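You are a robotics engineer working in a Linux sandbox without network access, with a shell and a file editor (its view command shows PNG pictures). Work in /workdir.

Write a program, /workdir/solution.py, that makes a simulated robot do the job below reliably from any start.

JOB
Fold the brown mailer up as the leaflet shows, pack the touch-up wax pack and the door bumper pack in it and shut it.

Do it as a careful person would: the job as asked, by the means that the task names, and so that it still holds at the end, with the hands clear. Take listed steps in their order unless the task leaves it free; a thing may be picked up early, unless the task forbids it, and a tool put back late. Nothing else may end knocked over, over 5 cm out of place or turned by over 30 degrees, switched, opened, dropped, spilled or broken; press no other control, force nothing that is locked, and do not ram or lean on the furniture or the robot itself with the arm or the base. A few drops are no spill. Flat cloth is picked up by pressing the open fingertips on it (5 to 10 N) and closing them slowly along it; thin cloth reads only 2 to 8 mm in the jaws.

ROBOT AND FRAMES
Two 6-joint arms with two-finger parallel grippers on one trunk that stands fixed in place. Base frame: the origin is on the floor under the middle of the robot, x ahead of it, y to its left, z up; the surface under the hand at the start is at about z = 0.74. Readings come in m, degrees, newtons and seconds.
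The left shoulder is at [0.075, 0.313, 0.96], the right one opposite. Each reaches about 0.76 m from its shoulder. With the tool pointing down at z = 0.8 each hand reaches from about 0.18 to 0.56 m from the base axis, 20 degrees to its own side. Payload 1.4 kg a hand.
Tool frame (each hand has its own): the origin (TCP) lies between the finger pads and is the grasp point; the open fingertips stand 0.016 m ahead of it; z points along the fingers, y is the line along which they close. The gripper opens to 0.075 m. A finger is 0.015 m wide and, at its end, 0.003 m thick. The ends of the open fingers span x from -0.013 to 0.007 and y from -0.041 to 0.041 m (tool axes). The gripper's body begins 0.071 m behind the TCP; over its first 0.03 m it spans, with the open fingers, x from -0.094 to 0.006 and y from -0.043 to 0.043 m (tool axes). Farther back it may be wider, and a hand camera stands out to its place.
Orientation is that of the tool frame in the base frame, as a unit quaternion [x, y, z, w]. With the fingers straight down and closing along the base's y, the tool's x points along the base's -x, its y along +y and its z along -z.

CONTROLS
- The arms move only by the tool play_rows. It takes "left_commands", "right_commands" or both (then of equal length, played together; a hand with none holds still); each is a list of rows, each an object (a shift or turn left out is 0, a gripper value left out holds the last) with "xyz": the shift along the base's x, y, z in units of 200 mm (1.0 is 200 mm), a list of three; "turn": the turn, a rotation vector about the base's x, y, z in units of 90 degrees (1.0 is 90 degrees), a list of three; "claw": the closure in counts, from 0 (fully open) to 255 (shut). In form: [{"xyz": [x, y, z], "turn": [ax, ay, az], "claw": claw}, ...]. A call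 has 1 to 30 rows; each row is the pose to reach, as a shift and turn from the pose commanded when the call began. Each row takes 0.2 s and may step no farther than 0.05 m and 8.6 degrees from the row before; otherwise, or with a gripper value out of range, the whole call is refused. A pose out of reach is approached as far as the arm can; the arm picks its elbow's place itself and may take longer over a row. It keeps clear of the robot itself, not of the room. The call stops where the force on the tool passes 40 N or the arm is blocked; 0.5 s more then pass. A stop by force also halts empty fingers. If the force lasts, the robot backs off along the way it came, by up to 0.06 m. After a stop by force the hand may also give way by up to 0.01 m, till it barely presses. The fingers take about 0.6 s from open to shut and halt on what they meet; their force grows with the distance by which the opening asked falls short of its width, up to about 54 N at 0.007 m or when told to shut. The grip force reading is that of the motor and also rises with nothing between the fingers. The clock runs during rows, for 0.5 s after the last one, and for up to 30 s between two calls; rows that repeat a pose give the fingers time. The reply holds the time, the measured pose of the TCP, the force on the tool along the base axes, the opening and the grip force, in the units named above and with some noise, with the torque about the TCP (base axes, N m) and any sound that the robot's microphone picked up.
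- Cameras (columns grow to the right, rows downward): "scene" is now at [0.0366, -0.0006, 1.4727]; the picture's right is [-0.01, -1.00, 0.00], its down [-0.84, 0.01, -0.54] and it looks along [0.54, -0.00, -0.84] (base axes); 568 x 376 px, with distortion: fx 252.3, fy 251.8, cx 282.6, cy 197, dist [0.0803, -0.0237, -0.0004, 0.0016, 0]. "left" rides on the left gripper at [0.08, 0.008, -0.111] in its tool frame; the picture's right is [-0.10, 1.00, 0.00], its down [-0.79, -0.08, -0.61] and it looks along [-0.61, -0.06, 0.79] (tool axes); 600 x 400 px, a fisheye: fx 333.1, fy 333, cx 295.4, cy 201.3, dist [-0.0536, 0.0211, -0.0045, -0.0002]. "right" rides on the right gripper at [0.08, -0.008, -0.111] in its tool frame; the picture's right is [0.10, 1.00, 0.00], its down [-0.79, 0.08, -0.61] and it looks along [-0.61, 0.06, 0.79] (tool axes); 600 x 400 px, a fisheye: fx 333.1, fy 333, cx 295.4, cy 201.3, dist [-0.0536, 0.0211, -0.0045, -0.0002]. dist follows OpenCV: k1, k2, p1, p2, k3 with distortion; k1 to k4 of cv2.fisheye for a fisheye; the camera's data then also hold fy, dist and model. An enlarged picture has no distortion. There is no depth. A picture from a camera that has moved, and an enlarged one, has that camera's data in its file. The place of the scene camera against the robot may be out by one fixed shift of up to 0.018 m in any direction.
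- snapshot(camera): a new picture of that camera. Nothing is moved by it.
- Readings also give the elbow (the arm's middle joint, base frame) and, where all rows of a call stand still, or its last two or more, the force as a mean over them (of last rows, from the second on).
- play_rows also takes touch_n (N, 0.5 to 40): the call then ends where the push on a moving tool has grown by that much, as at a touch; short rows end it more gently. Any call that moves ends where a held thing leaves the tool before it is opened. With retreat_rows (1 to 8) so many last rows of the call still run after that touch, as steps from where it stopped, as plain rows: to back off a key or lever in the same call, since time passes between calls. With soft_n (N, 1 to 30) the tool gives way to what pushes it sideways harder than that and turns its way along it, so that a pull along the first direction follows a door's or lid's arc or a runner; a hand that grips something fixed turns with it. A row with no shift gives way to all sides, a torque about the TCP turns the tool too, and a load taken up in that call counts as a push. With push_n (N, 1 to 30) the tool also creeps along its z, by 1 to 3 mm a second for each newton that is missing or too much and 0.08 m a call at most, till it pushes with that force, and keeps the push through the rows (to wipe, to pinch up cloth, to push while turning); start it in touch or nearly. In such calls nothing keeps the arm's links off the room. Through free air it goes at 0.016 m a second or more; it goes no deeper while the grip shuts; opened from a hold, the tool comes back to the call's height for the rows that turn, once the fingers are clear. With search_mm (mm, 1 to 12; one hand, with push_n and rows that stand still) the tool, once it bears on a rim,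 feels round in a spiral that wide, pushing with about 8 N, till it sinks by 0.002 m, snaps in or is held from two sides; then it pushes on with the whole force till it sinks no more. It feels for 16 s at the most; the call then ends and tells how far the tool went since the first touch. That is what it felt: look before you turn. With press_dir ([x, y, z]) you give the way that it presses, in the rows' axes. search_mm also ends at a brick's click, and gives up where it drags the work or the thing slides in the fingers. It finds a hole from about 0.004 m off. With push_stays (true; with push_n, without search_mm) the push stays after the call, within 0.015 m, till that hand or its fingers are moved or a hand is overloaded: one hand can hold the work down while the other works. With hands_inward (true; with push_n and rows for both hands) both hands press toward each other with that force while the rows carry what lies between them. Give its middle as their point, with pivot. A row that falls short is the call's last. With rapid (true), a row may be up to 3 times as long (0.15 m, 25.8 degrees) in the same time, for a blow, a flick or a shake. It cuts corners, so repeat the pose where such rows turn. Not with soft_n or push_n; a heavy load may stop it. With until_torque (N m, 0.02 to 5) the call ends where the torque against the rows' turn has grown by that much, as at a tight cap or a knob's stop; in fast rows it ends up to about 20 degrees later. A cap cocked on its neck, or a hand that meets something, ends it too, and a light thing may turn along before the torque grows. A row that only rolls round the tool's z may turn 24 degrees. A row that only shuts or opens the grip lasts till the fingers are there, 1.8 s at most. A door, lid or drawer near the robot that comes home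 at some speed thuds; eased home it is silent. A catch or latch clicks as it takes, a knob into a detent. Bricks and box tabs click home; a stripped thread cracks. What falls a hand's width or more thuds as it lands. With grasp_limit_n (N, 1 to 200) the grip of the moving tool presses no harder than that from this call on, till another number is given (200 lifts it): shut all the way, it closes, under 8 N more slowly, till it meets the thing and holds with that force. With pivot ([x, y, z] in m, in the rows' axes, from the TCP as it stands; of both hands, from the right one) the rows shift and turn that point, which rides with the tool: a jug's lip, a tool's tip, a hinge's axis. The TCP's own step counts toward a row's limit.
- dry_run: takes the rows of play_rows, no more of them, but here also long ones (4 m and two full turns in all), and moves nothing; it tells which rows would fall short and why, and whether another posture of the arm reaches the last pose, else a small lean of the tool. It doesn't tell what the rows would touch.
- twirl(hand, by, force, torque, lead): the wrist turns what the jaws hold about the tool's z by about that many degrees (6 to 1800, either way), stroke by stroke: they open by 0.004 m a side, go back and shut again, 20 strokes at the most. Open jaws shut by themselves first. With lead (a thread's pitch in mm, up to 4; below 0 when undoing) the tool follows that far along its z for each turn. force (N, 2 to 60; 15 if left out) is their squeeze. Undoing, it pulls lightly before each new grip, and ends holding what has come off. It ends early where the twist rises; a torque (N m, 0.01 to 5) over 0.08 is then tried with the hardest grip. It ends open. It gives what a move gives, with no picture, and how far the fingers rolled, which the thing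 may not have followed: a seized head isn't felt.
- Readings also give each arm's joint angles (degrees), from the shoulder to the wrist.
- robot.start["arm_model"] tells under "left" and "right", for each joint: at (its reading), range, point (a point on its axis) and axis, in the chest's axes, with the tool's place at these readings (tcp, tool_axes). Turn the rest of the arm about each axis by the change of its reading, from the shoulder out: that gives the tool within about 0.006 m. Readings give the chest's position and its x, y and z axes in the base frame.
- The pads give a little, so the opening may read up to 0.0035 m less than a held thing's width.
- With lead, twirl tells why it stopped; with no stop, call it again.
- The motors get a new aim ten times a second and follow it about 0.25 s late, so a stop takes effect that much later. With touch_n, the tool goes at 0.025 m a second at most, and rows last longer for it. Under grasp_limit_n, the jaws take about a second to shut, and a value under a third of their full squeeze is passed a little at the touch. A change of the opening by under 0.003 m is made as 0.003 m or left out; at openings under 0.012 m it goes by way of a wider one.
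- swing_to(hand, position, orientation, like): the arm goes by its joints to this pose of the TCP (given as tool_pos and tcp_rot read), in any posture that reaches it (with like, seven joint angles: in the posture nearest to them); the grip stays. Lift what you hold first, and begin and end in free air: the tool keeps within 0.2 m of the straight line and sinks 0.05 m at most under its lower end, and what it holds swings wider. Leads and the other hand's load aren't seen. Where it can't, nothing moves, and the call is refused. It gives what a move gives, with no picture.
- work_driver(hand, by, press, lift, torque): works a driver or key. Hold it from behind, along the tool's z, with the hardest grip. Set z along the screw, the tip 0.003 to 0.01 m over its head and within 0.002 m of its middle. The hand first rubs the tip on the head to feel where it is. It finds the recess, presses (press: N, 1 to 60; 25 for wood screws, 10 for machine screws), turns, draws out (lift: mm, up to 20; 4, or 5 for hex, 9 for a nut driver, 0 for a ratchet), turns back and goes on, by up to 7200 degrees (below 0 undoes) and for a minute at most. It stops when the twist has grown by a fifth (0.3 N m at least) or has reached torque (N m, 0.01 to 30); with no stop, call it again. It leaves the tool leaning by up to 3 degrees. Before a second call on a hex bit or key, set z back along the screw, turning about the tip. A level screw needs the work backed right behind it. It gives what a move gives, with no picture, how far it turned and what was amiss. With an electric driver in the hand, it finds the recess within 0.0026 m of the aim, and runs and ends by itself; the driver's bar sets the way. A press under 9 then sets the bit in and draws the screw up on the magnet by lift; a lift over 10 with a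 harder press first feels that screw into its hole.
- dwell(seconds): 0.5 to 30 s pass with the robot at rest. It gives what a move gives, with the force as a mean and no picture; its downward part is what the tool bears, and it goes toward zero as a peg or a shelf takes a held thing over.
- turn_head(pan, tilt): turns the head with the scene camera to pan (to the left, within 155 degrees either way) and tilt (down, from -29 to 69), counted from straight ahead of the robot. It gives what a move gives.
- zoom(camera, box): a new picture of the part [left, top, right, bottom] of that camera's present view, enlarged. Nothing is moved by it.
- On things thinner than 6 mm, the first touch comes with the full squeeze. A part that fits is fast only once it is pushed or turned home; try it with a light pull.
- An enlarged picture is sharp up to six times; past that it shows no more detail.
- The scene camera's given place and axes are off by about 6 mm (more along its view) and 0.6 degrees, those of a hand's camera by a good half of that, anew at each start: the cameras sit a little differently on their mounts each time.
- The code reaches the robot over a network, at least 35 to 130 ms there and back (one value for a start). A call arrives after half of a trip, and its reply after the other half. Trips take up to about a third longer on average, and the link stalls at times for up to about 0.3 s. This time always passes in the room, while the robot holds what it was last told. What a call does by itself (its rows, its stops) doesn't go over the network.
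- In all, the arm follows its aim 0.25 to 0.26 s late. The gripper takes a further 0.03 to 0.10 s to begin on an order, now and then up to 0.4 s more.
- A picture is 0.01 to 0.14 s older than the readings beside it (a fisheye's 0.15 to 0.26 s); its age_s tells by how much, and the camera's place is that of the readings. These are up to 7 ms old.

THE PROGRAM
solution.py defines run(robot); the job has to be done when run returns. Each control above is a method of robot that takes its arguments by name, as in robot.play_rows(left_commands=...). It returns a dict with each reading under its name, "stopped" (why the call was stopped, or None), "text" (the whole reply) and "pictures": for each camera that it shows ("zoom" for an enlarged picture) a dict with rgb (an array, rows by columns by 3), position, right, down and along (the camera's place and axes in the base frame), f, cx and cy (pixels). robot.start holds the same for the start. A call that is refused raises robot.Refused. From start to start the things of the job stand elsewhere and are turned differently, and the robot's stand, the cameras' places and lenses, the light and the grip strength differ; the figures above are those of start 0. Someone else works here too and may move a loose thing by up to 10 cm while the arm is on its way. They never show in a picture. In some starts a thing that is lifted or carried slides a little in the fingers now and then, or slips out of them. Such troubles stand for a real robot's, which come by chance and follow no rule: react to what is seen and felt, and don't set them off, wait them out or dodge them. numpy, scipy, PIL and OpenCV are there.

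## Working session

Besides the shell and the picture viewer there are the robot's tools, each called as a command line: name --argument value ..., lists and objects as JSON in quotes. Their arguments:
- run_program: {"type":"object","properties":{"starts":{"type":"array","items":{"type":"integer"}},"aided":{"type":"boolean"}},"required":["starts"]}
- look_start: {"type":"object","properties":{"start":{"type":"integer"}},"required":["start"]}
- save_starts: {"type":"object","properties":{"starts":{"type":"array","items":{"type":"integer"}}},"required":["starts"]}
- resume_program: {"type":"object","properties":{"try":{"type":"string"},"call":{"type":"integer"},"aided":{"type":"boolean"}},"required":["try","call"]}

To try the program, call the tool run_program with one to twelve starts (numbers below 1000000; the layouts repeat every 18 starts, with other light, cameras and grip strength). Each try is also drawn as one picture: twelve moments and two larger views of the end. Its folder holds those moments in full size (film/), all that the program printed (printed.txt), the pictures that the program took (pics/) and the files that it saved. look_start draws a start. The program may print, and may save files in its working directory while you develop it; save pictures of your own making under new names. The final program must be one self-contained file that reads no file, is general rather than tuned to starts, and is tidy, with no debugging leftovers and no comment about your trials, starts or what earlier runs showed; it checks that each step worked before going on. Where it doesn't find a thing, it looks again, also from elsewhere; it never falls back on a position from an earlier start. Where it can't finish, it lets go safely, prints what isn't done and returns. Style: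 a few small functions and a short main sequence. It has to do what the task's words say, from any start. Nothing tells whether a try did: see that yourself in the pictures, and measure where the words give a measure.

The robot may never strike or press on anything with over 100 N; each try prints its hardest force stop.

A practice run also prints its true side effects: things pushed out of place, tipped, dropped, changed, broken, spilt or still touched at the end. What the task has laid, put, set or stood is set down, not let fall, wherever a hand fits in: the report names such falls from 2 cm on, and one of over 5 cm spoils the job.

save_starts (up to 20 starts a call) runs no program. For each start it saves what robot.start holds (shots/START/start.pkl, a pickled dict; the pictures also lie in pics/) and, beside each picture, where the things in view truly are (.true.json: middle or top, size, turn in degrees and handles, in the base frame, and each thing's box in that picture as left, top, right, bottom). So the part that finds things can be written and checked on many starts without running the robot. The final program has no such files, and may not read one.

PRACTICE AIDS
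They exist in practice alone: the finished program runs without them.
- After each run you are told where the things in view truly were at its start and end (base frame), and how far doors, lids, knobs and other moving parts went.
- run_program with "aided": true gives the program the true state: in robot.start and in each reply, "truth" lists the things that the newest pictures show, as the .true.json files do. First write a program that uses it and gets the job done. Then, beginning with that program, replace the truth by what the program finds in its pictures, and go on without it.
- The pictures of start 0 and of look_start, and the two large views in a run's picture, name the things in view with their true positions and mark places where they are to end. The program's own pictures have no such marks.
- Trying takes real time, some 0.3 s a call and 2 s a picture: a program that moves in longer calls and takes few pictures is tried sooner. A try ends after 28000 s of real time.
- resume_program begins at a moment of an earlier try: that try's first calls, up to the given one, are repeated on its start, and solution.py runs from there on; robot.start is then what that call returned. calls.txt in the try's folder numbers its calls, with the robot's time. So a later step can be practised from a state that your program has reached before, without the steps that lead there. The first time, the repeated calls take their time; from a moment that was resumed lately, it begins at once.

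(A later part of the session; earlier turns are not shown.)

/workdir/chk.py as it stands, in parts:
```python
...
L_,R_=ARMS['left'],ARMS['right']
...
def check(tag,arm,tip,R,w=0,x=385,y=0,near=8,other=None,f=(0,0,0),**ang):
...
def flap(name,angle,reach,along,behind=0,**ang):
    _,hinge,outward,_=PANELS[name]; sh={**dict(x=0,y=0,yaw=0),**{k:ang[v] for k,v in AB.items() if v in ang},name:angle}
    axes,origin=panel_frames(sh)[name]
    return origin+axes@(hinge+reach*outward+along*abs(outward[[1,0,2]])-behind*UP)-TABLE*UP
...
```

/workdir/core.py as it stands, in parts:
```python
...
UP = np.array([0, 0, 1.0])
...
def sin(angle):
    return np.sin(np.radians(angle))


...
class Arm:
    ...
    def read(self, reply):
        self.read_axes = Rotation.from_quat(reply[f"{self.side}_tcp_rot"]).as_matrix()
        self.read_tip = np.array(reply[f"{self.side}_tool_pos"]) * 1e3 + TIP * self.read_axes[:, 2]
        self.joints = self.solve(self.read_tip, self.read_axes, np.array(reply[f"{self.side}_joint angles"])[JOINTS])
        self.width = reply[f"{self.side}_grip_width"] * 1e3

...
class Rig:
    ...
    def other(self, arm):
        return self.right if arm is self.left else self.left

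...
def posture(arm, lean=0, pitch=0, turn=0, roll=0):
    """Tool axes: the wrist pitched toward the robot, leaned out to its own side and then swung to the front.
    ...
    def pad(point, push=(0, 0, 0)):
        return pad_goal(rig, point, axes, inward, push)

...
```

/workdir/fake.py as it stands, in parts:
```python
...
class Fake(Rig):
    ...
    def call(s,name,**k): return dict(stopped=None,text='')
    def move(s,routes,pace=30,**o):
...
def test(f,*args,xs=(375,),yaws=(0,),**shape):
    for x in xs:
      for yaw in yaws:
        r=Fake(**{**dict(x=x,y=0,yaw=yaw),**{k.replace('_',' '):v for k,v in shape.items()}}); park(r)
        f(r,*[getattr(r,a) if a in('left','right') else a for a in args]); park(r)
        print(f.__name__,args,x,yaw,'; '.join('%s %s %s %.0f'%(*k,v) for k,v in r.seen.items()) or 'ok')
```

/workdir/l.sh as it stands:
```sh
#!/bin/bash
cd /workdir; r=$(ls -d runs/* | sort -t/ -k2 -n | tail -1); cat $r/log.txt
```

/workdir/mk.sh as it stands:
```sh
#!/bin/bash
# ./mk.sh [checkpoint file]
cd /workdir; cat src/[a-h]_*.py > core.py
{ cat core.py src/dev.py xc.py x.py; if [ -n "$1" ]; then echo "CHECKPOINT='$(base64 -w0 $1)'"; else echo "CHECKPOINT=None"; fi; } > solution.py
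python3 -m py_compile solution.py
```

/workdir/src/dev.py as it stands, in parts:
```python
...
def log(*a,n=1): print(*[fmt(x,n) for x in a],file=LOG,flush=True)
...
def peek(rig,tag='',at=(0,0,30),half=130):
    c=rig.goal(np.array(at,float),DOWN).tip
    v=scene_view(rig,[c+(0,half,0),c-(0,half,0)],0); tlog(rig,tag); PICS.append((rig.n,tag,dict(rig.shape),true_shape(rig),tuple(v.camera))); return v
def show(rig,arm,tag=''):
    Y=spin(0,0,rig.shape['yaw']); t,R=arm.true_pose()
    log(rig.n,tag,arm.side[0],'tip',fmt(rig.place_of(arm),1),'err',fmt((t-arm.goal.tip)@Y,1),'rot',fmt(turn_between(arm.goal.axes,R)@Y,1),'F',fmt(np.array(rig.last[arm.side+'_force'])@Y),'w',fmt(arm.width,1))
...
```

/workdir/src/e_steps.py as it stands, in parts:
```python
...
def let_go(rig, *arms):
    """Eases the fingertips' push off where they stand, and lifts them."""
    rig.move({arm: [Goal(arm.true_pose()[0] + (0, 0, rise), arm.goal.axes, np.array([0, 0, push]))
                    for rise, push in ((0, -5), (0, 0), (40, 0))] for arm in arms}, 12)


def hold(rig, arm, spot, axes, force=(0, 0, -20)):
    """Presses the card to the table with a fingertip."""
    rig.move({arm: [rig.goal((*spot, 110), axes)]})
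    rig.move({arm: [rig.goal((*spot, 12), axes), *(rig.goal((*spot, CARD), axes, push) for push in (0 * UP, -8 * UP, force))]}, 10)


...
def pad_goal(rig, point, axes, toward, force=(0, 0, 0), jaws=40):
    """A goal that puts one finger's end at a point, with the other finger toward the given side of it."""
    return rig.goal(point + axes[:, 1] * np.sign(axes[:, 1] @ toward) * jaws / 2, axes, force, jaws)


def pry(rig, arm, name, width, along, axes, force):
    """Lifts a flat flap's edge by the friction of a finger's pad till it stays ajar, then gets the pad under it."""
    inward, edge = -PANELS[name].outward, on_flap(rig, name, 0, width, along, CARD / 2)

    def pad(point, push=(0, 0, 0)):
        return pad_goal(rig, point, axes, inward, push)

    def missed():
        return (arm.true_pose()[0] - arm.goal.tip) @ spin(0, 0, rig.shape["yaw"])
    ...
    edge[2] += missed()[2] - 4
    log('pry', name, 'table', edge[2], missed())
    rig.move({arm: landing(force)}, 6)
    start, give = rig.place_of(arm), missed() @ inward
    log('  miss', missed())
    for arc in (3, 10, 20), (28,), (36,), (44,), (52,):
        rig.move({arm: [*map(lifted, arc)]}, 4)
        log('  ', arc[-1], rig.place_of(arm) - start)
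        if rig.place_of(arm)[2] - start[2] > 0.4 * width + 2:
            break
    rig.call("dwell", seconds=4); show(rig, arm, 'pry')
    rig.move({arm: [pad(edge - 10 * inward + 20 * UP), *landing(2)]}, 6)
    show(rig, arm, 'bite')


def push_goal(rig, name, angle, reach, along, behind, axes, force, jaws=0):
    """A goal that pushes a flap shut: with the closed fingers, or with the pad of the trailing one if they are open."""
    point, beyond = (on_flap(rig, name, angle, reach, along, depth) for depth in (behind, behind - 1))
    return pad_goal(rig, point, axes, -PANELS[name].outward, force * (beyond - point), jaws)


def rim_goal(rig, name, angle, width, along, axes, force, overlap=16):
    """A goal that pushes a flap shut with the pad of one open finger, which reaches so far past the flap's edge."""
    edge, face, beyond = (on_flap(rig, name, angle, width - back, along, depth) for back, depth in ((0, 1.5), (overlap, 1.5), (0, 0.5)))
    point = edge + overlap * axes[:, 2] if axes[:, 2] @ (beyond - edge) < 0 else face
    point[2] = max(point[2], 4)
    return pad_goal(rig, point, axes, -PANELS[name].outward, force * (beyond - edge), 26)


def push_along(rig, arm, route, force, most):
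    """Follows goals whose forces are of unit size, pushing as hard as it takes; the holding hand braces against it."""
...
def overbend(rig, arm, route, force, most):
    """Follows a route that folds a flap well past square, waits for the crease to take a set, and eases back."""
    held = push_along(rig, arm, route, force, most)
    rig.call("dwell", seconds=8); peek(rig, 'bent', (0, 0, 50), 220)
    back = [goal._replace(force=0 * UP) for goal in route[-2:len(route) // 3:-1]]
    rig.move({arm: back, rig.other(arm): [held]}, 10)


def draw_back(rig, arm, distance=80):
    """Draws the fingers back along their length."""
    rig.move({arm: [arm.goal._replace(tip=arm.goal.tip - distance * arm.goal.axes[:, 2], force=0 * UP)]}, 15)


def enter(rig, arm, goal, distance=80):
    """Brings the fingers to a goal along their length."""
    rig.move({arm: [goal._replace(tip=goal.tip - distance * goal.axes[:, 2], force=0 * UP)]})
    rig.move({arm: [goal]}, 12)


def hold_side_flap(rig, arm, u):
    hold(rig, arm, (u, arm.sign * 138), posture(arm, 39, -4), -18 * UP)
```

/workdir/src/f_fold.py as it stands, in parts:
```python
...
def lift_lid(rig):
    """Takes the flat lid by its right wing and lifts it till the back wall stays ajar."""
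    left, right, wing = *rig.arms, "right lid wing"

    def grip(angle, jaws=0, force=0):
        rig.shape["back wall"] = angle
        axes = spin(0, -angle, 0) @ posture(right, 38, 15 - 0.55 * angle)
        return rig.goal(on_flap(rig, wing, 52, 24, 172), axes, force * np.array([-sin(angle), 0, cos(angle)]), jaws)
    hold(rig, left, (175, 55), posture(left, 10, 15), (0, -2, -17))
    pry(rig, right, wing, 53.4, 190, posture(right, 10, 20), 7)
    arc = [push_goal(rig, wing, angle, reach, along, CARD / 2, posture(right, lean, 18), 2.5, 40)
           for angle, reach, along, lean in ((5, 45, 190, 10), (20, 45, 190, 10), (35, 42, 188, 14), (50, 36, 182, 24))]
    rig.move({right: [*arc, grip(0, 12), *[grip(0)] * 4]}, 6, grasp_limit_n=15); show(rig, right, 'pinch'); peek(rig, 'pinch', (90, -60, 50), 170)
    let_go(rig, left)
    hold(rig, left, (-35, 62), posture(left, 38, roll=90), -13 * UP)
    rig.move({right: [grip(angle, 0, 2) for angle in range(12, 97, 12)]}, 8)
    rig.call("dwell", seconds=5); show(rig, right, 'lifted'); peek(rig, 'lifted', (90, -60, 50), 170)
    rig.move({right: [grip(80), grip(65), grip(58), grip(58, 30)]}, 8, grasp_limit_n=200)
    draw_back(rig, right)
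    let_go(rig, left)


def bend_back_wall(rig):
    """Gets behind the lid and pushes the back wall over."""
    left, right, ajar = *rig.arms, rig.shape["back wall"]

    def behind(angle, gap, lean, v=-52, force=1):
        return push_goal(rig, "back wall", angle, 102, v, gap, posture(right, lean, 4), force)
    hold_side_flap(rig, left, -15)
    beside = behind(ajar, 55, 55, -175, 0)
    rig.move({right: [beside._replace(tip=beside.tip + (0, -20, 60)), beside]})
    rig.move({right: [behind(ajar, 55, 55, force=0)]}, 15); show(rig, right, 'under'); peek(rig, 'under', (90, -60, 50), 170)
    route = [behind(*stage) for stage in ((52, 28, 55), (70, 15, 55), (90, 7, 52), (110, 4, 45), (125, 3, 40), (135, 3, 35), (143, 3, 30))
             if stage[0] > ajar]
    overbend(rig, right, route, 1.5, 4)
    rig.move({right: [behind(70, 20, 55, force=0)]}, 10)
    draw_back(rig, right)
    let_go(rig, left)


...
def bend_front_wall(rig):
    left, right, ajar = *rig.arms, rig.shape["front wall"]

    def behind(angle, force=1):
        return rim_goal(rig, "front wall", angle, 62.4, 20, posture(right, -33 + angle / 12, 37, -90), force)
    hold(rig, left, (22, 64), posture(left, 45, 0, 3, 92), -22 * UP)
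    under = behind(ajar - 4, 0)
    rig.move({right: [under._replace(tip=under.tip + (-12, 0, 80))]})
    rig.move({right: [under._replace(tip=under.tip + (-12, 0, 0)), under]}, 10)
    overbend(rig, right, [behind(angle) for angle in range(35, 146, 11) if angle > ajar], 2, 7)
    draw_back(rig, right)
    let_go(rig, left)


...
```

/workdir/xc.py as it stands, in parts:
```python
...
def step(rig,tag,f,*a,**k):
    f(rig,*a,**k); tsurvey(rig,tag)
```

resume_program --try "046_start11" --call 186 --aided true

```text
start 11: the program ran to its end; ended at 483 s after 72 calls; force stops 0; side effects: none; picture: runs/047_start11/film.png
truly, at the start (base frame, m): brown mailer middle [0.404, -0.057, 0.741], turned -54.0 degrees; touch-up wax pack middle [0.473, 0.249, 0.749], turned 162.0 degrees; brown mailer inside top [0.407, -0.055, 0.743], turned -54.0 degrees; door bumper pack middle [0.513, -0.408, 0.749], turned 157.0 degrees; black bar pull middle [0.531, 0.65, 0.825], turned -95.0 degrees; cabinet hinge carton middle [0.37, 0.73, 0.832], turned 180.0 degrees; brown mailer right front ear middle [0.402, -0.201, 0.741], turned to -0.0 degrees (shut 90.0, open 0.0); brown mailer left lid wing middle [0.482, 0.131, 0.741], turned to 0.0 degrees (shut 90.0, open 0.0); brown mailer left inner wall middle [0.289, 0.099, 0.741], turned to 0.0 degrees (shut 90.0, open 0.0)
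truly, at the end (base frame, m): brown mailer middle [0.429, 0.012, 0.742], turned -86.0 degrees; touch-up wax pack middle [0.48, 0.257, 0.749], turned 157.0 degrees; brown mailer inside top [0.433, 0.013, 0.743], turned -86.0 degrees; door bumper pack middle [0.513, -0.408, 0.749], turned 157.0 degrees; cabinet hinge carton middle [0.37, 0.73, 0.832], turned 180.0 degrees; brown mailer left inner wall middle [0.415, 0.206, 0.742], turned to 0.0 degrees (shut 90.0, open 0.0); brown mailer right inner wall middle [0.444, -0.181, 0.742], turned to 0.1 degrees (shut 90.0, open 0.0); black bar pull middle [0.531, 0.65, 0.825], turned -95.0 degrees; brown mailer left wall top middle [0.417, 0.172, 0.742], turned to 0.3 degrees (shut 90.0, open 0.0); brown mailer right wall top middle [0.441, -0.147, 0.742], turned to 0.3 degrees (shut 90.0, open 0.0); brown mailer right front ear middle [0.397, -0.08, 0.777], turned to 89.7 degrees (shut 90.0, open 0.0); brown mailer left front ear middle [0.384, 0.099, 0.777], turned to 89.3 degrees (shut 90.0, open 0.0); brown mailer left outer wall middle [0.42, 0.137, 0.742], turned to 0.0 degrees (shut 90.0, open 0.0); brown mailer right outer wall middle [0.439, -0.112, 0.741], turned to -0.0 degrees (shut 90.0, open 0.0); brown mailer left lid wing middle [0.512, 0.124, 0.855], turned to 0.5 degrees (shut 90.0, open 0.0); brown mailer right lid wing middle [0.516, -0.083, 0.858], turned to 31.9 degrees (shut 90.0, open 0.0)
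truly, parts that move: brown mailer right front ear turns from 90 (shut) to 0 (open) degrees: -0 at the start, -12.4 to 151.3 on the way, 89.7 at the end; brown mailer left lid wing turns from 90 (shut) to 0 (open) degrees: 0 at the start, 0 to 0.5 on the way, 0.5 at the end; brown mailer left inner wall turns from 90 (shut) to 0 (open) degrees: 0 at the start, 0 to 0.1 on the way, 0 at the end; brown mailer right inner wall turns from 90 (shut) to 0 (open) degrees: 0 at the start, 0 to 0.1 on the way, 0.1 at the end; brown mailer right wall top turns from 90 (shut) to 0 (open) degrees: -0 at the start, -0 to 0.3 on the way, 0.3 at the end; brown mailer left wall top turns from 90 (shut) to 0 (open) degrees: -0.1 at the start, -0.1 to 0.4 on the way, 0.3 at the end; brown mailer left front ear turns from 90 (shut) to 0 (open) degrees: 1.2 at the start, -12.4 to 150.6 on the way, 89.3 at the end; brown mailer right outer wall turns from 90 (shut) to 0 (open) degrees: 0 at the start, -0.3 to 1.4 on the way, -0 at the end
```

```bash
cd /workdir; ./l.sh | cut -c1-100; python3 tools.py last 3 420 '1:3]+fs[6:9]+fs[-1:'
```

```text
191 f3.0 r tip 75.8 -142.8 22.5 err 13.4 -10.5 6.7 rot -0.8 -2.7 -1.9 F 5 -1 -1 w 0.0
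192 f3.0 r tip 57.4 -139.6 27.2 err 10.8 -9.7 7.4 rot -0.3 -2.2 -1.7 F 5 -6 0 w 0.0
193 f3.0 r tip 43.2 -132.9 31.1 err 10.3 -11.3 7.9 rot -0.1 -1.7 -2.0 F 1 -8 4 w 0.0
194 f1.4 r tip 20.8 -101.9 28.9 err -2.6 6.4 3.3 rot 0.6 -0.1 1.1 F 2 -1 -2 w 0.0
195 f1.0 r tip 19.7 -92.1 29.7 err 0.1 2.1 3.2 rot 0.7 -0.3 0.3 F 3 -1 -3 w 0.0
196 f1.2 r tip 21.6 -80.0 26.9 err 0.9 -0.4 0.6 rot -0.1 -0.3 -0.0 F -2 -4 3 w 0.0
197 f1.1 r tip 28.8 -66.6 27.0 err 2.2 -0.3 2.3 rot 0.1 -0.4 -0.1 F -2 -2 2 w 0.0
198 f1.2 r tip 35.9 -59.0 23.2 err 1.6 -1.4 0.4 rot -0.1 -0.5 -0.0 F -6 -4 4 w 0.0
200 bent TRUE 429 12 5  F=83 B=73 lfe=-1 rfe=-1 lbe=-1 rbe=142 rw=32
205 f0.6 r tip -60.7 -132.5 15.1 err 0.3 -0.2 -0.3 rot -0.1 -0.0 0.2 F -6 -0 2 w 0.0
206 f1.4 r tip -47.2 -130.9 16.1 err -2.5 -0.8 -1.3 rot -0.2 0.5 0.1 F -4 0 2 w 0.0
207 f2.5 r tip -34.2 -123.3 17.5 err -3.7 -1.6 -1.6 rot -0.1 0.9 -0.3 F -6 -1 1 w 0.0
208 f1.5 r tip -14.4 -105.5 23.7 err 6.1 2.8 3.4 rot 0.6 -1.3 0.3 F -4 -3 3 w 0.0
209 f1.2 r tip -14.4 -92.5 21.7 err 2.2 1.7 1.0 rot 0.4 -0.8 0.2 F -3 -2 2 w 0.0
210 f1.2 r tip -15.9 -78.0 22.3 err 1.9 1.6 1.7 rot 0.7 -0.5 0.3 F -0 -2 2 w 0.0
211 f0.9 r tip -26.5 -66.5 17.5 err -2.7 -0.3 -2.4 rot 0.2 0.6 -0.1 F 4 -0 -3 w 0.0
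212 f0.7 r tip -34.1 -59.2 16.5 err -2.3 -1.6 -2.4 rot 0.1 0.5 -0.1 F 4 0 -2 w 0.0
214 bent TRUE 429 12 5  F=77 B=73 lfe=-1 rfe=151 lbe=-1 rbe=84
222 rears TRUE 428 12 5  F=77 lfe=-1 rfe=90 rw=32
CHECKPOINT rears call 222
227 f2.9 l tip 72.3 142.5 19.4 err 9.9 10.2 3.6 rot 0.9 -2.0 1.9 F 4 3 -2 w 0.0
228 f3.0 l tip 51.7 139.6 22.9 err 5.1 9.7 3.1 rot 0.4 -1.0 1.5 F 3 6 1 w 0.0
229 f1.4 l tip 24.6 119.2 21.8 err -8.3 -2.3 -1.3 rot -0.1 1.2 -0.7 F 2 0 -3 w 0.0
230 f1.2 l tip 19.7 108.0 24.1 err -3.6 -0.3 -1.4 rot -0.3 0.5 -0.3 F 2 0 -1 w 0.0
231 f1.4 l tip 18.9 94.3 26.6 err -0.7 0.1 0.1 rot -0.2 0.2 -0.2 F -1 2 0 w 0.0
232 f1.3 l tip 21.4 78.5 28.3 err 0.7 -1.1 2.1 rot -0.4 -0.5 -0.3 F -2 3 3 w 0.0
233 f1.2 l tip 28.2 65.9 26.1 err 1.6 -0.3 1.3 rot -0.2 -0.5 -0.1 F -3 3 1 w 0.0
234 f1.3 l tip 35.4 59.1 23.5 err 1.1 1.4 0.6 rot -0.0 -0.5 0.2 F -3 3 -1 w 0.0
236 bent TRUE 429 12 4  F=77 B=73 lfe=-1 rfe=90 lbe=141 rbe=84
241 f0.6 l tip -62.4 132.2 15.0 err -0.0 -0.1 0.2 rot -0.1 -0.1 0.1 F -5 -2 2 w 0.0
242 f1.7 l tip -49.5 131.5 16.9 err -3.2 1.4 -1.6 rot 0.2 0.4 -0.0 F -6 1 1 w 0.0
243 f2.4 l tip -34.9 122.1 21.2 err -2.6 0.5 -0.5 rot -0.1 0.5 -0.2 F -5 3 0 w 0.0
244 f2.0 l tip -22.6 106.0 26.4 err 0.0 -2.3 2.6 rot -0.8 -0.3 -0.2 F -1 2 -0 w 0.0
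245 f1.5 l tip -18.9 91.9 26.5 err -0.1 -2.3 1.8 rot -0.8 -0.2 -0.4 F -4 3 1 w 0.0
246 f1.4 l tip -20.7 78.8 25.5 err -0.8 -0.8 1.0 rot -0.7 -0.1 -0.4 F -2 2 2 w 0.0
247 f0.9 l tip -30.8 66.8 22.6 err -4.9 0.6 -0.5 rot -0.2 1.0 -0.3 F 3 2 1 w 0.0
248 f0.8 l tip -36.3 59.8 19.9 err -2.7 2.2 -1.4 rot 0.3 0.5 -0.1 F 5 -0 -3 w 0.0
250 bent TRUE 429 12 4  F=77 B=73 lfe=151 rfe=90 lbe=84 rbe=84
258 lears TRUE 429 12 4  F=77 lfe=89 rfe=90 rw=32
CHECKPOINT lears call 258
runs/047_start11 6
```

View /workdir/tmp/a.png

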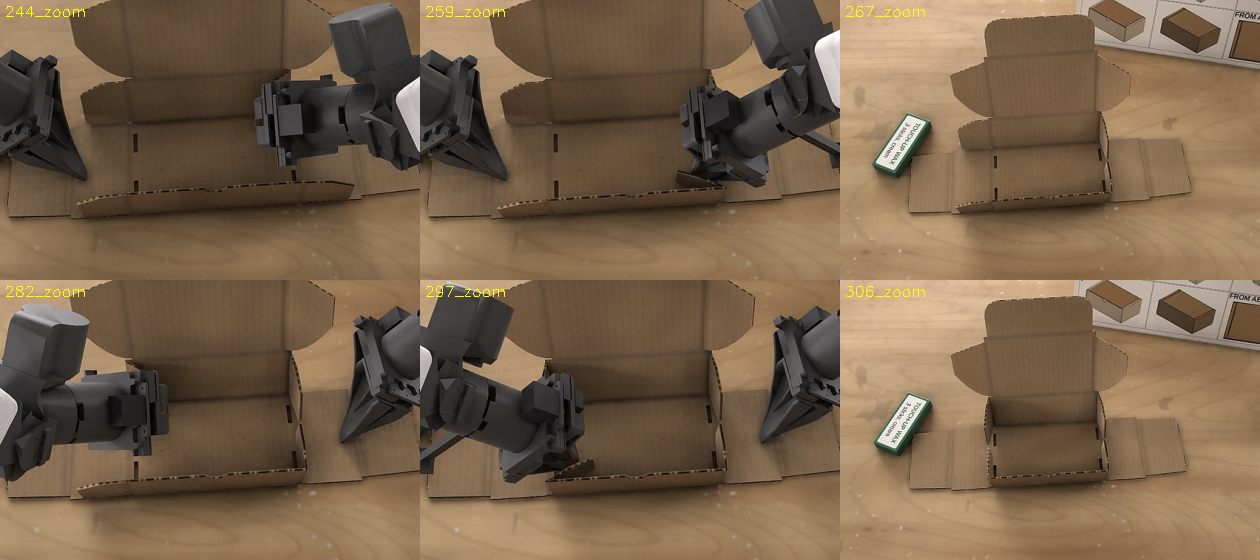

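```bash
cd /workdir
cat > tmp/c1.py <<'E'
import sys; sys.path.insert(0,'.')
from chk import *
S=dict(B=74,F=78,lfe=88,rfe=88,lbe=84,rbe=84,rw=32)
for hp,ha in ((-22,40,3),posture(L_,15,8)),((-25,45,3),posture(L_,15,14,10)):
  H=(L_,hp,ha,0)
  check('hold',*H,f=(0,0,-18),x=412,near=20,**S,lo=90,lt=90,li=90)
  check('hold',*H,f=(0,0,-18),x=412,near=20,**S,lo=40,lt=15,li=15)
  for a,b,lean,w in (36,28,35,60),(75,55,30,60),(92,90,22,60),(91,130,14,42),(90,160,6,24),(90,180,0,10):
    ax=posture(R_,lean,15); K=dict(ro=a,rt=b/2,ri=b/2); p=flap('right inner wall',b/2,40,-18,1.5,**K)
    p=p-ax[:,1]*np.sign(ax[1,1])*w/2
    check('%d %d'%(a,b),R_,p,ax,w,other=H,x=412,near=14,**S,**K)
E
python3 tmp/c1.py
```

```text
hold       [-22  40   3] | floor:fin8 tip0, B:fin19, L:fin17 m518, T:m514, lfe:fin8 rail12, lbe:fin11, lw:fin17, lo:fin10 rail12, lt:fin5 rail11, li:fin4 rail14 | low 74 j3 62 
hold       [-22  40   3] | floor:fin8 tip0, B:fin19, L:fin17 m518, T:m514, lfe:fin8 rail12, lbe:fin11, lw:fin17 | low 74 j3 62 
36 28      [ -18 -192   62] | ri:fin+0 tip+0, OTHER tip+-rail 187 | low 105 j5 54 
75 55      [ -18 -110   86] | ri:fin+6 tip+0, OTHER tip+-rail 102 | low 136 j5 65 
92 90      [-18 -74  58] | rfe:fin-12 tip-8, rw:fin-14, ro:fin-12 tip-8, ri:fin+7 tip+0, OTHER fin+-rail 69 | low 118 j4 74 
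91 130     [-18 -75  37] | rfe:fin-4 tip-2, rw:fin-7 rail14, ro:fin-3 tip-1, rt:fin-11, ri:fin+5 tip+0, OTHER m5-m5 64 | low 107 j4 71 
90 160     [-18 -83  27] | rfe:fin-3 tip-2, rw:fin-6 rail13, ro:fin-2 tip-1, rt:fin+11 fin-6, ri:fin+2 fin-12 tip+0, OTHER m5-m5 39 | low 105 j4 66 
90 180     [-18 -90  25] | rfe:fin+5 fin-1 tip+5 tip-1, rw:fin-9 rail13, ro:fin+7 fin-0 tip+7 tip-0, rt:fin+2 fin-2, ri:fin+0 fin-7 tip+0 tip-7, OTHER m5-m5 22 | low 107 j4 61 
hold       [-25  45   3] | floor:fin7 tip0, F:fin12 rail14, lfe:fin5 rail12, lbe:fin12, lo:fin3 rail10, lt:fin0 rail10, li:fin0 rail13 | low 72 j6 73 
hold       [-25  45   3] | floor:fin7 tip0, F:fin12 rail14, lfe:fin5 rail12, lbe:fin12 | low 72 j6 73 
36 28      [ -18 -192   62] | ri:fin+0 tip+0, OTHER tip+-rail 187 | low 105 j5 54 
75 55      [ -18 -110   86] | ri:fin+6 tip+0, OTHER tip+-rail 104 | low 136 j5 65 
92 90      [-18 -74  58] | rfe:fin-12 tip-8, rw:fin-14, ro:fin-12 tip-8, ri:fin+7 tip+0, OTHER fin+-rail 71 | low 118 j4 74 
91 130     [-18 -75  37] | rfe:fin-4 tip-2, rw:fin-7 rail14, ro:fin-3 tip-1, rt:fin-11, ri:fin+5 tip+0, OTHER fin+-rail 69 | low 107 j4 71 
90 160     [-18 -83  27] | rfe:fin-3 tip-2, rw:fin-6 rail13, ro:fin-2 tip-1, rt:fin+11 fin-6, ri:fin+2 fin-12 tip+0, OTHER m5-m5 50 | low 105 j4 66 
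90 180     [-18 -90  25] | rfe:fin+5 fin-1 tip+5 tip-1, rw:fin-9 rail13, ro:fin+7 fin-0 tip+7 tip-0, rt:fin+2 fin-2, ri:fin+0 fin-7 tip+0 tip-7, OTHER m5-m5 34 | low 107 j4 61 
```

```bash
cd /workdir; python3 - <<'E'
s=open('src/e_steps.py').read()
s=s.replace('''axes, force, jaws)


def pry''','''axes, force, abs(jaws))


def pry''')
s=s.replace('''def hold_side_flap''','''def hold_floor(rig, arm):
    hold(rig, arm, (-20, arm.sign * 33), posture(arm, 14, 8), -18 * UP)


def hold_side_flap''')
s=s.replace("def pry(rig, arm, name, width, along, axes, force):","def pry(rig, arm, name, width, along, axes, force, rise):").replace("> 0.4 * width + 2:","> rise:")
open('src/e_steps.py','w').write(s)
s=open('src/f_fold.py').read()
s=s.replace("posture(right, 10, 20), 7)","posture(right, 10, 20), 7, 23)")
s+='''

def side_panels(arm):
    return [f"{arm.side} {part}" for part in ("outer wall", "wall top", "inner wall")]


def raise_side(rig, arm):
    """Pries the end of a side flap up and lifts it till the outer wall stays half up."""
    outer, top, inner = side_panels(arm)

    def rim(raised, curled, lean):
        rig.shape.update({outer: raised, top: curled / 2})
        return rim_goal(rig, inner, curled / 2, 60.6, 0, posture(arm, lean, 10), 1)
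    hold_floor(rig, rig.other(arm))
    pry(rig, arm, top, 67.4, 0, posture(arm, 10, 10), 5, 38); peek(rig, 'pried', (0, arm.sign * 120, 30), 170)
    overbend(rig, arm, [rim(*stage) for stage in ((3, 22, 20), (15, 28, 30), (30, 33, 30), (45, 37, 30), (60, 40, 30), (75, 42, 30))], 1, 4)
    draw_back(rig, arm)
    let_go(rig, rig.other(arm))


def roll_side(rig, arm):
    """Rolls the inner wall over with one finger while the other backs the outer wall, and pinches its tabs home."""
    outer, top, inner = side_panels(arm)
    raised, curled = rig.shape[outer], rig.shape.get(top, 0) + rig.shape.get(inner, 0)

    def behind(raised, curled, lean, jaws=60, gap=3.5, force=1):
        rig.shape.update({outer: raised, top: curled / 2})
        return push_goal(rig, inner, curled / 2, 41, -16, gap, posture(arm, lean, 15), force, -jaws)
    hold_floor(rig, rig.other(arm))
    enter(rig, arm, behind(raised, curled, 35, gap=18, force=0), 60); peek(rig, 'behind', (0, arm.sign * 80, 60), 170)
    stages = (55, 35, 35), (70, 45, 32), (82, 56, 29), (91, 70, 26), (93, 84, 23), (93, 100, 20)
    held = push_along(rig, arm, [behind(*stage) for stage in stages if stage[0] > raised], 1.5, 6); peek(rig, 'level', (0, arm.sign * 80, 60), 170)
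    for curled in 118, 136, 152, 166, 176:
        goal = behind(91, curled, (180 - curled) / 4, 10 + 43 * sin(curled), 2, 4)
        rig.move({arm: [goal._replace(force=goal.force * UP)], rig.other(arm): [held]}, 5, grasp_limit_n=25); show(rig, arm, 'c%d' % curled); peek(rig, '', (0, arm.sign * 80, 60), 130)
    shut = rig.goal((-16, arm.sign * 90, 22), posture(arm, 0, 15))
    rig.move({arm: [shut] * 4}); show(rig, arm, 'shut'); peek(rig, '', (0, arm.sign * 80, 60), 130)
    rig.move({arm: [shut._replace(force=-12 * UP)] * 3}, 6); show(rig, arm, 'press'); peek(rig, '', (0, arm.sign * 80, 60), 130)
    rig.call("dwell", seconds=4)
    rig.move({arm: [shut, shut._replace(jaws=28)]}, 10, grasp_limit_n=200)
    draw_back(rig, arm)
    let_go(rig, rig.other(arm))
'''
open('src/f_fold.py','w').write(s)
E
grep -n "def pad_goal" -A4 src/e_steps.py
cat > x.py <<'E'
def experiment(rig):
    rig.shape['back wall']=73
    step(rig,'rside',raise_side,rig.right)
    if rig.shape['right outer wall']>25: step(rig,'rroll',roll_side,rig.right)
E
./mk.sh runs/047_start11/ck_lears.pkl; python3 - <<'E'
from fake import *
test(raise_side,'right',xs=(400,420))
test(roll_side,'right',xs=(400,420),right_outer_wall=45,right_wall_top=12,right_inner_wall=12)
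E
```

```text
57:def pad_goal(rig, point, axes, toward, force=(0, 0, 0), jaws=40):
58-    """A goal that puts one finger's end at a point, with the other finger toward the given side of it."""
59-    return rig.goal(point + axes[:, 1] * np.sign(axes[:, 1] @ toward) * jaws / 2, axes, force, abs(jaws))
60-
61-
raise_side ('right',) 400 0 ok
raise_side ('right',) 420 0 ok
roll_side ('right',) 400 0 ok
roll_side ('right',) 420 0 ok
```

resume_program --try "047_start11" --call 258 --aided true

```text
start 11: the program ran to its end; ended at 580 s after 57 calls; force stops 0; side effects: care box is still touched; care box right roll is still touched; care box right inner is still touched; picture: runs/048_start11/film.png
truly, at the start (base frame, m): brown mailer middle [0.404, -0.057, 0.741], turned -54.0 degrees; touch-up wax pack middle [0.473, 0.249, 0.749], turned 162.0 degrees; brown mailer inside top [0.407, -0.055, 0.743], turned -54.0 degrees; door bumper pack middle [0.513, -0.408, 0.749], turned 157.0 degrees; black bar pull middle [0.531, 0.65, 0.825], turned -95.0 degrees; cabinet hinge carton middle [0.37, 0.73, 0.832], turned 180.0 degrees; brown mailer right front ear middle [0.402, -0.201, 0.741], turned to -0.0 degrees (shut 90.0, open 0.0); brown mailer left lid wing middle [0.482, 0.131, 0.741], turned to 0.0 degrees (shut 90.0, open 0.0); brown mailer left inner wall middle [0.289, 0.099, 0.741], turned to 0.0 degrees (shut 90.0, open 0.0)
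truly, at the end (base frame, m): brown mailer middle [0.426, 0.015, 0.741], turned -87.0 degrees; touch-up wax pack middle [0.48, 0.259, 0.749], turned 156.0 degrees; brown mailer inside top [0.43, 0.015, 0.743], turned -87.0 degrees; door bumper pack middle [0.513, -0.408, 0.749], turned 157.0 degrees; brown mailer right wall top middle [0.432, -0.087, 0.807], turned to 33.3 degrees (shut 90.0, open 0.0); brown mailer right inner wall middle [0.43, -0.055, 0.805], turned to 74.6 degrees (shut 90.0, open 0.0); brown mailer right front ear middle [0.392, -0.078, 0.777], turned to 88.7 degrees (shut 90.0, open 0.0); brown mailer front wall middle [0.362, 0.011, 0.772], turned to 75.5 degrees (shut 90.0, open 0.0); brown mailer right outer wall middle [0.432, -0.083, 0.773], turned to 80.4 degrees (shut 90.0, open 0.0); brown mailer left front ear middle [0.38, 0.108, 0.777], turned to 77.6 degrees (shut 90.0, open 0.0); brown mailer right back ear middle [0.472, -0.074, 0.777], turned to 86.4 degrees (shut 90.0, open 0.0); brown mailer left back ear middle [0.461, 0.11, 0.777], turned to 83.5 degrees (shut 90.0, open 0.0); brown mailer left outer wall middle [0.419, 0.14, 0.742], turned to 0.0 degrees (shut 90.0, open 0.0); brown mailer back wall middle [0.491, 0.019, 0.772], turned to 75.3 degrees (shut 90.0, open 0.0); brown mailer right lid wing middle [0.507, -0.082, 0.859], turned to 31.9 degrees (shut 90.0, open 0.0); brown mailer left wall top middle [0.417, 0.174, 0.742], turned to 0.3 degrees (shut 90.0, open 0.0)
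truly, parts that move: brown mailer right front ear turns from 90 (shut) to 0 (open) degrees: -0 at the start, -1 to 151.3 on the way, 88.7 at the end; brown mailer left lid wing turns from 90 (shut) to 0 (open) degrees: 0 at the start, 0 to 0.5 on the way, 0.5 at the end; brown mailer left inner wall turns from 90 (shut) to 0 (open) degrees: 0 at the start, 0 to 0.1 on the way, 0 at the end; brown mailer right inner wall turns from 90 (shut) to 0 (open) degrees: 0 at the start, 0 to 112.3 on the way, 74.6 at the end; brown mailer right wall top turns from 90 (shut) to 0 (open) degrees: -0 at the start, -0 to 59.8 on the way, 33.3 at the end; brown mailer left wall top turns from 90 (shut) to 0 (open) degrees: -0.1 at the start, -0.1 to 0.4 on the way, 0.3 at the end; brown mailer left front ear turns from 90 (shut) to 0 (open) degrees: -1 at the start, -1 to 150.6 on the way, 77.6 at the end; brown mailer right outer wall turns from 90 (shut) to 0 (open) degrees: 0 at the start, -0.3 to 95.8 on the way, 80.4 at the end
```

```bash
cd /workdir; ./l.sh | sed 's/ rot [^F]*F/ F/; s/lfe=.. //; s/lbe=.. //; s/rw=32//' | cut -c1-150; python3 tools.py last 4 340 '1:3]+fs[6:'
```

```text
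pry right wall top table 0.4 -5.1 -0.7 4.4
  miss -0.9 3.7 2.0
   20 0.7 2.5 19.1
   28 0.8 4.6 25.8
   36 0.9 7.9 33.7
   44 0.8 11.3 38.5
268 pry r tip -0.1 -188.6 44.7 err -0.1 -6.1 -3.5 F -0 -6 -1 w 40.5
269 bite r tip -4.9 -209.8 4.6 err -4.9 -5.7 0.7 F -5 -4 6 w 40.3
270 pried TRUE 429 12 4  F=77 B=73 rfe=90 rbe=84 rt=4 ri=3
271 f2.2 r tip -0.1 -207.1 18.9 err -2.9 -6.3 -1.4 F 1 0 -3 w 25.6
272 f2.2 r tip 5.0 -186.7 55.3 err 2.3 -0.3 1.2 F 0 -0 -2 w 25.6
273 f1.4 r tip 4.1 -159.8 86.0 err 4.1 3.1 2.5 F 1 -3 -2 w 25.6
274 f1.5 r tip 3.0 -136.7 102.0 err 3.0 0.6 -0.6 F 1 -2 -3 w 25.6
275 f1.4 r tip 1.2 -107.4 112.2 err 1.2 1.1 -1.3 F 0 -2 -2 w 25.5
276 f1.5 r tip 0.5 -78.9 115.2 err 0.5 -0.2 -1.0 F -4 -2 0 w 25.5
278 bent TRUE 429 12 4  F=77 B=73 rfe=90 rbe=88 ro=85 rt=10 ri=8 
286 rside TRUE 426 15 4  F=77 rfe=90 ro=46 rt=6 ri=4 
CHECKPOINT rside call 286
291 behind TRUE 426 15 4  F=77 B=73 rfe=90 rbe=84 ro=46 rt=6 ri=4
292 f0.8 r tip -18.6 -155.8 81.9 err -2.6 3.8 -1.6 F 0 -1 -3 w 60.4
293 f1.2 r tip -17.5 -127.1 87.9 err -1.5 -1.2 -2.4 F -4 -2 -2 w 60.4
294 f1.5 r tip -15.5 -100.4 83.8 err 0.5 -2.7 -2.1 F -6 -4 1 w 60.4
295 f1.6 r tip -15.8 -83.9 70.6 err 0.2 -6.4 -3.0 F -2 -5 2 w 60.4
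296 f1.8 r tip -15.8 -80.1 62.3 err 0.2 -8.1 -0.9 F -2 -4 4 w 60.4
297 f2.4 r tip -15.6 -78.3 55.3 err 0.4 -6.4 2.7 F -4 -4 6 w 60.4
298 level TRUE 426 15 4  F=75 B=74 rfe=116 rbe=113 ro=96 rt=60 ri=32 
299 c118 r tip -16.3 -70.5 46.3 err -0.3 2.0 2.9 F -3 -2 4 w 47.9
300  TRUE 426 15 4  F=74 B=73 rfe=108 rbe=106 ro=94 rt=48 ri=64 
301 c136 r tip -16.4 -73.5 38.6 err -0.4 2.4 4.0 F 1 -1 6 w 39.5
302  TRUE 426 15 4  F=74 B=73 rfe=100 rbe=100 ro=93 rt=43 ri=88 
303 c152 r tip -16.2 -76.6 37.2 err -0.2 3.4 8.5 F -7 -6 8 w 32.9
304  TRUE 426 15 4  F=74 B=73 rfe=97 rbe=97 ro=92 rt=38 ri=101 
305 c166 r tip -16.3 -78.5 37.2 err -0.3 5.8 12.0 F -7 -7 8 w 30.0
306  TRUE 426 15 4  F=74 B=73 rfe=94 rbe=94 ro=91 rt=35 ri=107 
307 c176 r tip -16.1 -79.8 37.8 err -0.1 7.9 14.1 F -6 -6 9 w 29.5
308  TRUE 426 15 4  F=74 B=73 rfe=91 rbe=91 ro=90 rt=35 ri=109 
309 shut r tip -15.7 -80.5 37.6 err 0.3 9.5 15.6 F -5 -4 8 w 28.7
310  TRUE 426 15 4  F=74 B=73 rfe=89 rbe=89 ro=89 rt=35 ri=110 
311 press r tip -17.4 -80.3 34.9 err -1.4 9.7 12.9 F -1 -1 18 w 28.1
312  TRUE 426 15 4  F=74 B=74 rfe=89 rbe=89 ro=89 rt=35 ri=111 
315 play_rows stopped in row 5 (right hand): the held thing left the tool; the commanded pose is now the measured one ['stopped in row 5 (right hand):
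line 1011, in step
    f(rig,*a,**k); tsurvey(rig,tag)
    ~^^^^^^^^^^^^
  File "solution.py", line 925, in roll_side
    draw_back(rig, arm)
    ~~~~~~~~~^^^^^^^^^^
  File "solution.py", line 778, in draw_back
    rig.move({arm: [arm.goal._replace(tip=arm.goal.tip - distance * arm.goal.axes[:, 2], force=0 * UP)]}, 15)
    ~~~~~~~~^^^^^^^^^^^^^^^^^^^^^^^^^^^^^^^^^^^^^^^^^^^^^^^^^^^^^^^^^^^^^^^^^^^^^^^^^^^^^^^^^^^^^^^^^^^^^^^^^
  File "solution.py", line 452, in move
    raise Trouble(f"a move was cut short ({reply['stopped'] or 'out of reach'})")
<run_path>.Trouble: a move was cut short (stopped in row 5 (right hand): the held thing left the tool; the commanded pose is now the measured one)

runs/048_start11 12
```

View /workdir/tmp/a.png

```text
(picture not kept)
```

```bash
cd /workdir
python3 - <<'E'
s=open('src/f_fold.py').read()
s=s.replace("(135, 3, 35), (143, 3, 30))","(135, 3, 35), (143, 3, 30), (151, 3, 27), (160, 3, 24))").replace("overbend(rig, right, route, 1.5, 4)","overbend(rig, right, route, 1.5, 6)")
s=s.replace("range(35, 146, 11) if angle > ajar], 2, 7)","range(36, 160, 11) if angle > ajar], 2, 11)")
open('src/f_fold.py','w').write(s)
E
grep -n "def bend_back_wall" -A18 src/f_fold.py
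cat > x.py <<'E'
def experiment(rig):
    rig.shape['back wall']=76
    step(rig,'back',bend_back_wall); peek(rig,'',(50,0,50),200)
    step(rig,'front',bend_front_wall); peek(rig,'',(50,0,50),200)
E
./mk.sh runs/044_start11/ck_s5.pkl; python3 - <<'E'
from fake import *
test(bend_back_wall,xs=(400,420),back_wall=76)
E
cat > l.sh <<'E'
#!/bin/bash
cd /workdir; r=$(ls -d runs/* | sort -t/ -k2 -n | tail -1); sed 's/ rot [^F]*F/ F/' $r/log.txt | cut -c1-170
E
```

```text
27:def bend_back_wall(rig):
28-    """Gets behind the lid and pushes the back wall over."""
29-    left, right, ajar = *rig.arms, rig.shape["back wall"]
30-
31-    def behind(angle, gap, lean, v=-52, force=1):
32-        return push_goal(rig, "back wall", angle, 102, v, gap, posture(right, lean, 4), force)
33-    hold_side_flap(rig, left, -15)
34-    beside = behind(ajar, 55, 55, -175, 0)
35-    rig.move({right: [beside._replace(tip=beside.tip + (0, -20, 60)), beside]})
36-    rig.move({right: [behind(ajar, 55, 55, force=0)]}, 15); show(rig, right, 'under'); peek(rig, 'under', (90, -60, 50), 170)
37-    route = [behind(*stage) for stage in ((52, 28, 55), (70, 15, 55), (90, 7, 52), (110, 4, 45), (125, 3, 40), (135, 3, 35), (143, 3, 30), (151, 3, 27), (160, 3, 24))
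38-             if stage[0] > ajar]
39-    overbend(rig, right, route, 1.5, 6)
40-    rig.move({right: [behind(70, 20, 55, force=0)]}, 10)
41-    draw_back(rig, right)
42-    let_go(rig, left)
43-
44-
45-def crack_front_wall(rig):
bend_back_wall () 400 0 ok
bend_back_wall () 420 0 bend_back_wall:827 r j3 -14; bend_back_wall:827 r miss -46; bend_back_wall:828 r j3 -1
```

resume_program --try "044_start11" --call 161 --aided true

```text
start 11: the program ran to its end; ended at 395 s after 51 calls; force stops 0; side effects: none; picture: runs/049_start11/film.png
truly, at the start (base frame, m): brown mailer middle [0.404, -0.057, 0.741], turned -54.0 degrees; touch-up wax pack middle [0.473, 0.249, 0.749], turned 162.0 degrees; brown mailer inside top [0.407, -0.055, 0.743], turned -54.0 degrees; door bumper pack middle [0.513, -0.408, 0.749], turned 157.0 degrees; black bar pull middle [0.531, 0.65, 0.825], turned -95.0 degrees; cabinet hinge carton middle [0.37, 0.73, 0.832], turned 180.0 degrees; brown mailer right front ear middle [0.402, -0.201, 0.741], turned to -0.0 degrees (shut 90.0, open 0.0); brown mailer left lid wing middle [0.482, 0.131, 0.741], turned to 0.0 degrees (shut 90.0, open 0.0); brown mailer left inner wall middle [0.289, 0.099, 0.741], turned to 0.0 degrees (shut 90.0, open 0.0)
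truly, at the end (base frame, m): brown mailer middle [0.434, -0.017, 0.741], turned -90.0 degrees; touch-up wax pack middle [0.48, 0.257, 0.749], turned 157.0 degrees; brown mailer inside top [0.438, -0.017, 0.743], turned -90.0 degrees; door bumper pack middle [0.513, -0.408, 0.749], turned 157.0 degrees; brown mailer right inner wall middle [0.436, -0.211, 0.742], turned to 0.0 degrees (shut 90.0, open 0.0); cabinet hinge carton middle [0.37, 0.73, 0.832], turned 180.0 degrees; brown mailer right front ear middle [0.372, -0.132, 0.771], turned to -1.3 degrees (shut 90.0, open 0.0); brown mailer right wall top middle [0.436, -0.176, 0.742], turned to -0.0 degrees (shut 90.0, open 0.0); brown mailer right lid wing middle [0.487, -0.119, 0.857], turned to 28.1 degrees (shut 90.0, open 0.0); black bar pull middle [0.531, 0.65, 0.825], turned -95.0 degrees; brown mailer right outer wall middle [0.435, -0.142, 0.742], turned to 0.0 degrees (shut 90.0, open 0.0); brown mailer left inner wall middle [0.433, 0.178, 0.742], turned to 0.1 degrees (shut 90.0, open 0.0); brown mailer right back ear middle [0.501, -0.131, 0.77], turned to -7.5 degrees (shut 90.0, open 0.0); brown mailer left front ear middle [0.368, 0.098, 0.77], turned to -7.4 degrees (shut 90.0, open 0.0); brown mailer left wall top middle [0.433, 0.143, 0.742], turned to 0.3 degrees (shut 90.0, open 0.0); brown mailer left lid wing middle [0.496, 0.089, 0.858], turned to 0.9 degrees (shut 90.0, open 0.0)
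truly, parts that move: brown mailer right front ear turns from 90 (shut) to 0 (open) degrees: -0 at the start, -1.6 to 0.1 on the way, -1.3 at the end; brown mailer left lid wing turns from 90 (shut) to 0 (open) degrees: 0 at the start, 0 to 0.9 on the way, 0.9 at the end; brown mailer left inner wall turns from 90 (shut) to 0 (open) degrees: 0 at the start, 0 to 0.1 on the way, 0.1 at the end; brown mailer right inner wall turns from 90 (shut) to 0 (open) degrees: 0 at the start, 0 to 0 on the way, 0 at the end; brown mailer right wall top turns from 90 (shut) to 0 (open) degrees: -0 at the start, -0 to -0 on the way, -0 at the end; brown mailer left wall top turns from 90 (shut) to 0 (open) degrees: -0.1 at the start, -0.1 to 0.3 on the way, 0.3 at the end; brown mailer left front ear turns from 90 (shut) to 0 (open) degrees: 1.2 at the start, -18.7 to 1.2 on the way, -7.4 at the end; brown mailer right outer wall turns from 90 (shut) to 0 (open) degrees: 0 at the start, 0 to 0 on the way, 0 at the end
```

```bash
cd /workdir; ./l.sh
```

```text
165 under r tip 132.0 -52.9 78.4 err -2.6 -0.9 -8.6 F -1 0 -0 w 0.0
166 under TRUE 423 13 3  F=27 B=75 lfe=1 lbe=-1 rbe=-1 rw=32
167 f0.0 r tip 55.5 -51.9 98.1 err -8.1 0.1 -5.3 F 7 -0 -1 w 0.0
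168 f0.9 r tip 28.7 -52.7 96.4 err 3.3 -0.7 -2.2 F 6 1 -1 w 0.0
169 f0.7 r tip -0.1 -52.5 84.6 err -0.7 -0.5 -2.1 F 5 1 -1 w 0.0
170 f1.3 r tip -11.7 -52.3 75.4 err 1.7 -0.3 -0.2 F 3 1 1 w 0.0
171 f3.3 r tip -17.3 -50.0 69.3 err 5.7 2.0 4.1 F 5 1 0 w 0.0
172 f5.1 r tip -24.8 -49.4 57.0 err 6.4 2.6 3.5 F 5 1 6 w 0.0
173 f6.0 r tip -30.4 -49.6 42.9 err 7.8 2.4 3.8 F 2 0 6 w 0.0
175 bent TRUE 423 13 3  F=26 B=145 lfe=1 rfe=-2 lbe=-19 L=34 rw=28
184 back TRUE 423 13 3  F=26 lfe=1 rfe=-2 rw=28
CHECKPOINT back call 184
185  TRUE 423 13 3  F=26 lfe=1 rfe=-2 rw=28
190 f0.6 r tip -84.3 32.0 37.5 err 6.0 2.4 5.2 F -0 0 -1 w 26.0
191 f1.7 r tip -84.4 31.2 40.0 err -1.7 1.6 -1.2 F -1 1 -4 w 26.0
192 f3.7 r tip -78.5 29.9 45.3 err -5.1 0.2 -3.1 F -5 -1 -4 w 26.2
193 f3.2 r tip -60.6 25.1 55.2 err 2.5 5.1 5.0 F -5 0 -4 w 26.2
194 f3.9 r tip -55.7 24.4 55.5 err -1.2 4.4 2.9 F -7 -3 2 w 26.2
195 f5.3 r tip -48.7 20.6 52.4 err -3.2 0.6 -1.0 F -8 -2 2 w 26.2
196 f7.5 r tip -44.6 18.8 47.2 err -8.0 -1.2 -5.3 F -8 -2 2 w 26.2
197 f8.7 r tip -32.6 16.5 44.8 err -4.7 -3.5 -5.1 F -10 -2 1 w 26.4
198 f8.5 r tip -19.7 16.1 41.0 err 0.2 -3.9 -4.7 F -8 -1 4 w 26.2
199 f9.1 r tip -15.6 16.6 37.4 err -2.8 -3.4 -2.7 F -9 -1 9 w 27.0
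200 f10.9 r tip -14.1 16.7 34.5 err -7.3 -3.3 1.3 F -7 -3 14 w 27.4
201 f11.0 r tip -13.0 16.9 31.1 err -10.7 -3.1 5.8 F -10 -4 20 w 27.7
203 bent TRUE 434 -17 0  F=132 B=79 lfe=-19 rfe=-1 lbe=-8 L=17 rw=28
211 front TRUE 434 -17 0  F=78 B=79 lfe=-7 rfe=-1 rbe=-8 L=17 rw=28
CHECKPOINT front call 211
212  TRUE 434 -17 0  F=78 B=79 lfe=-7 rfe=-1 rbe=-8 L=17 rw=28
```

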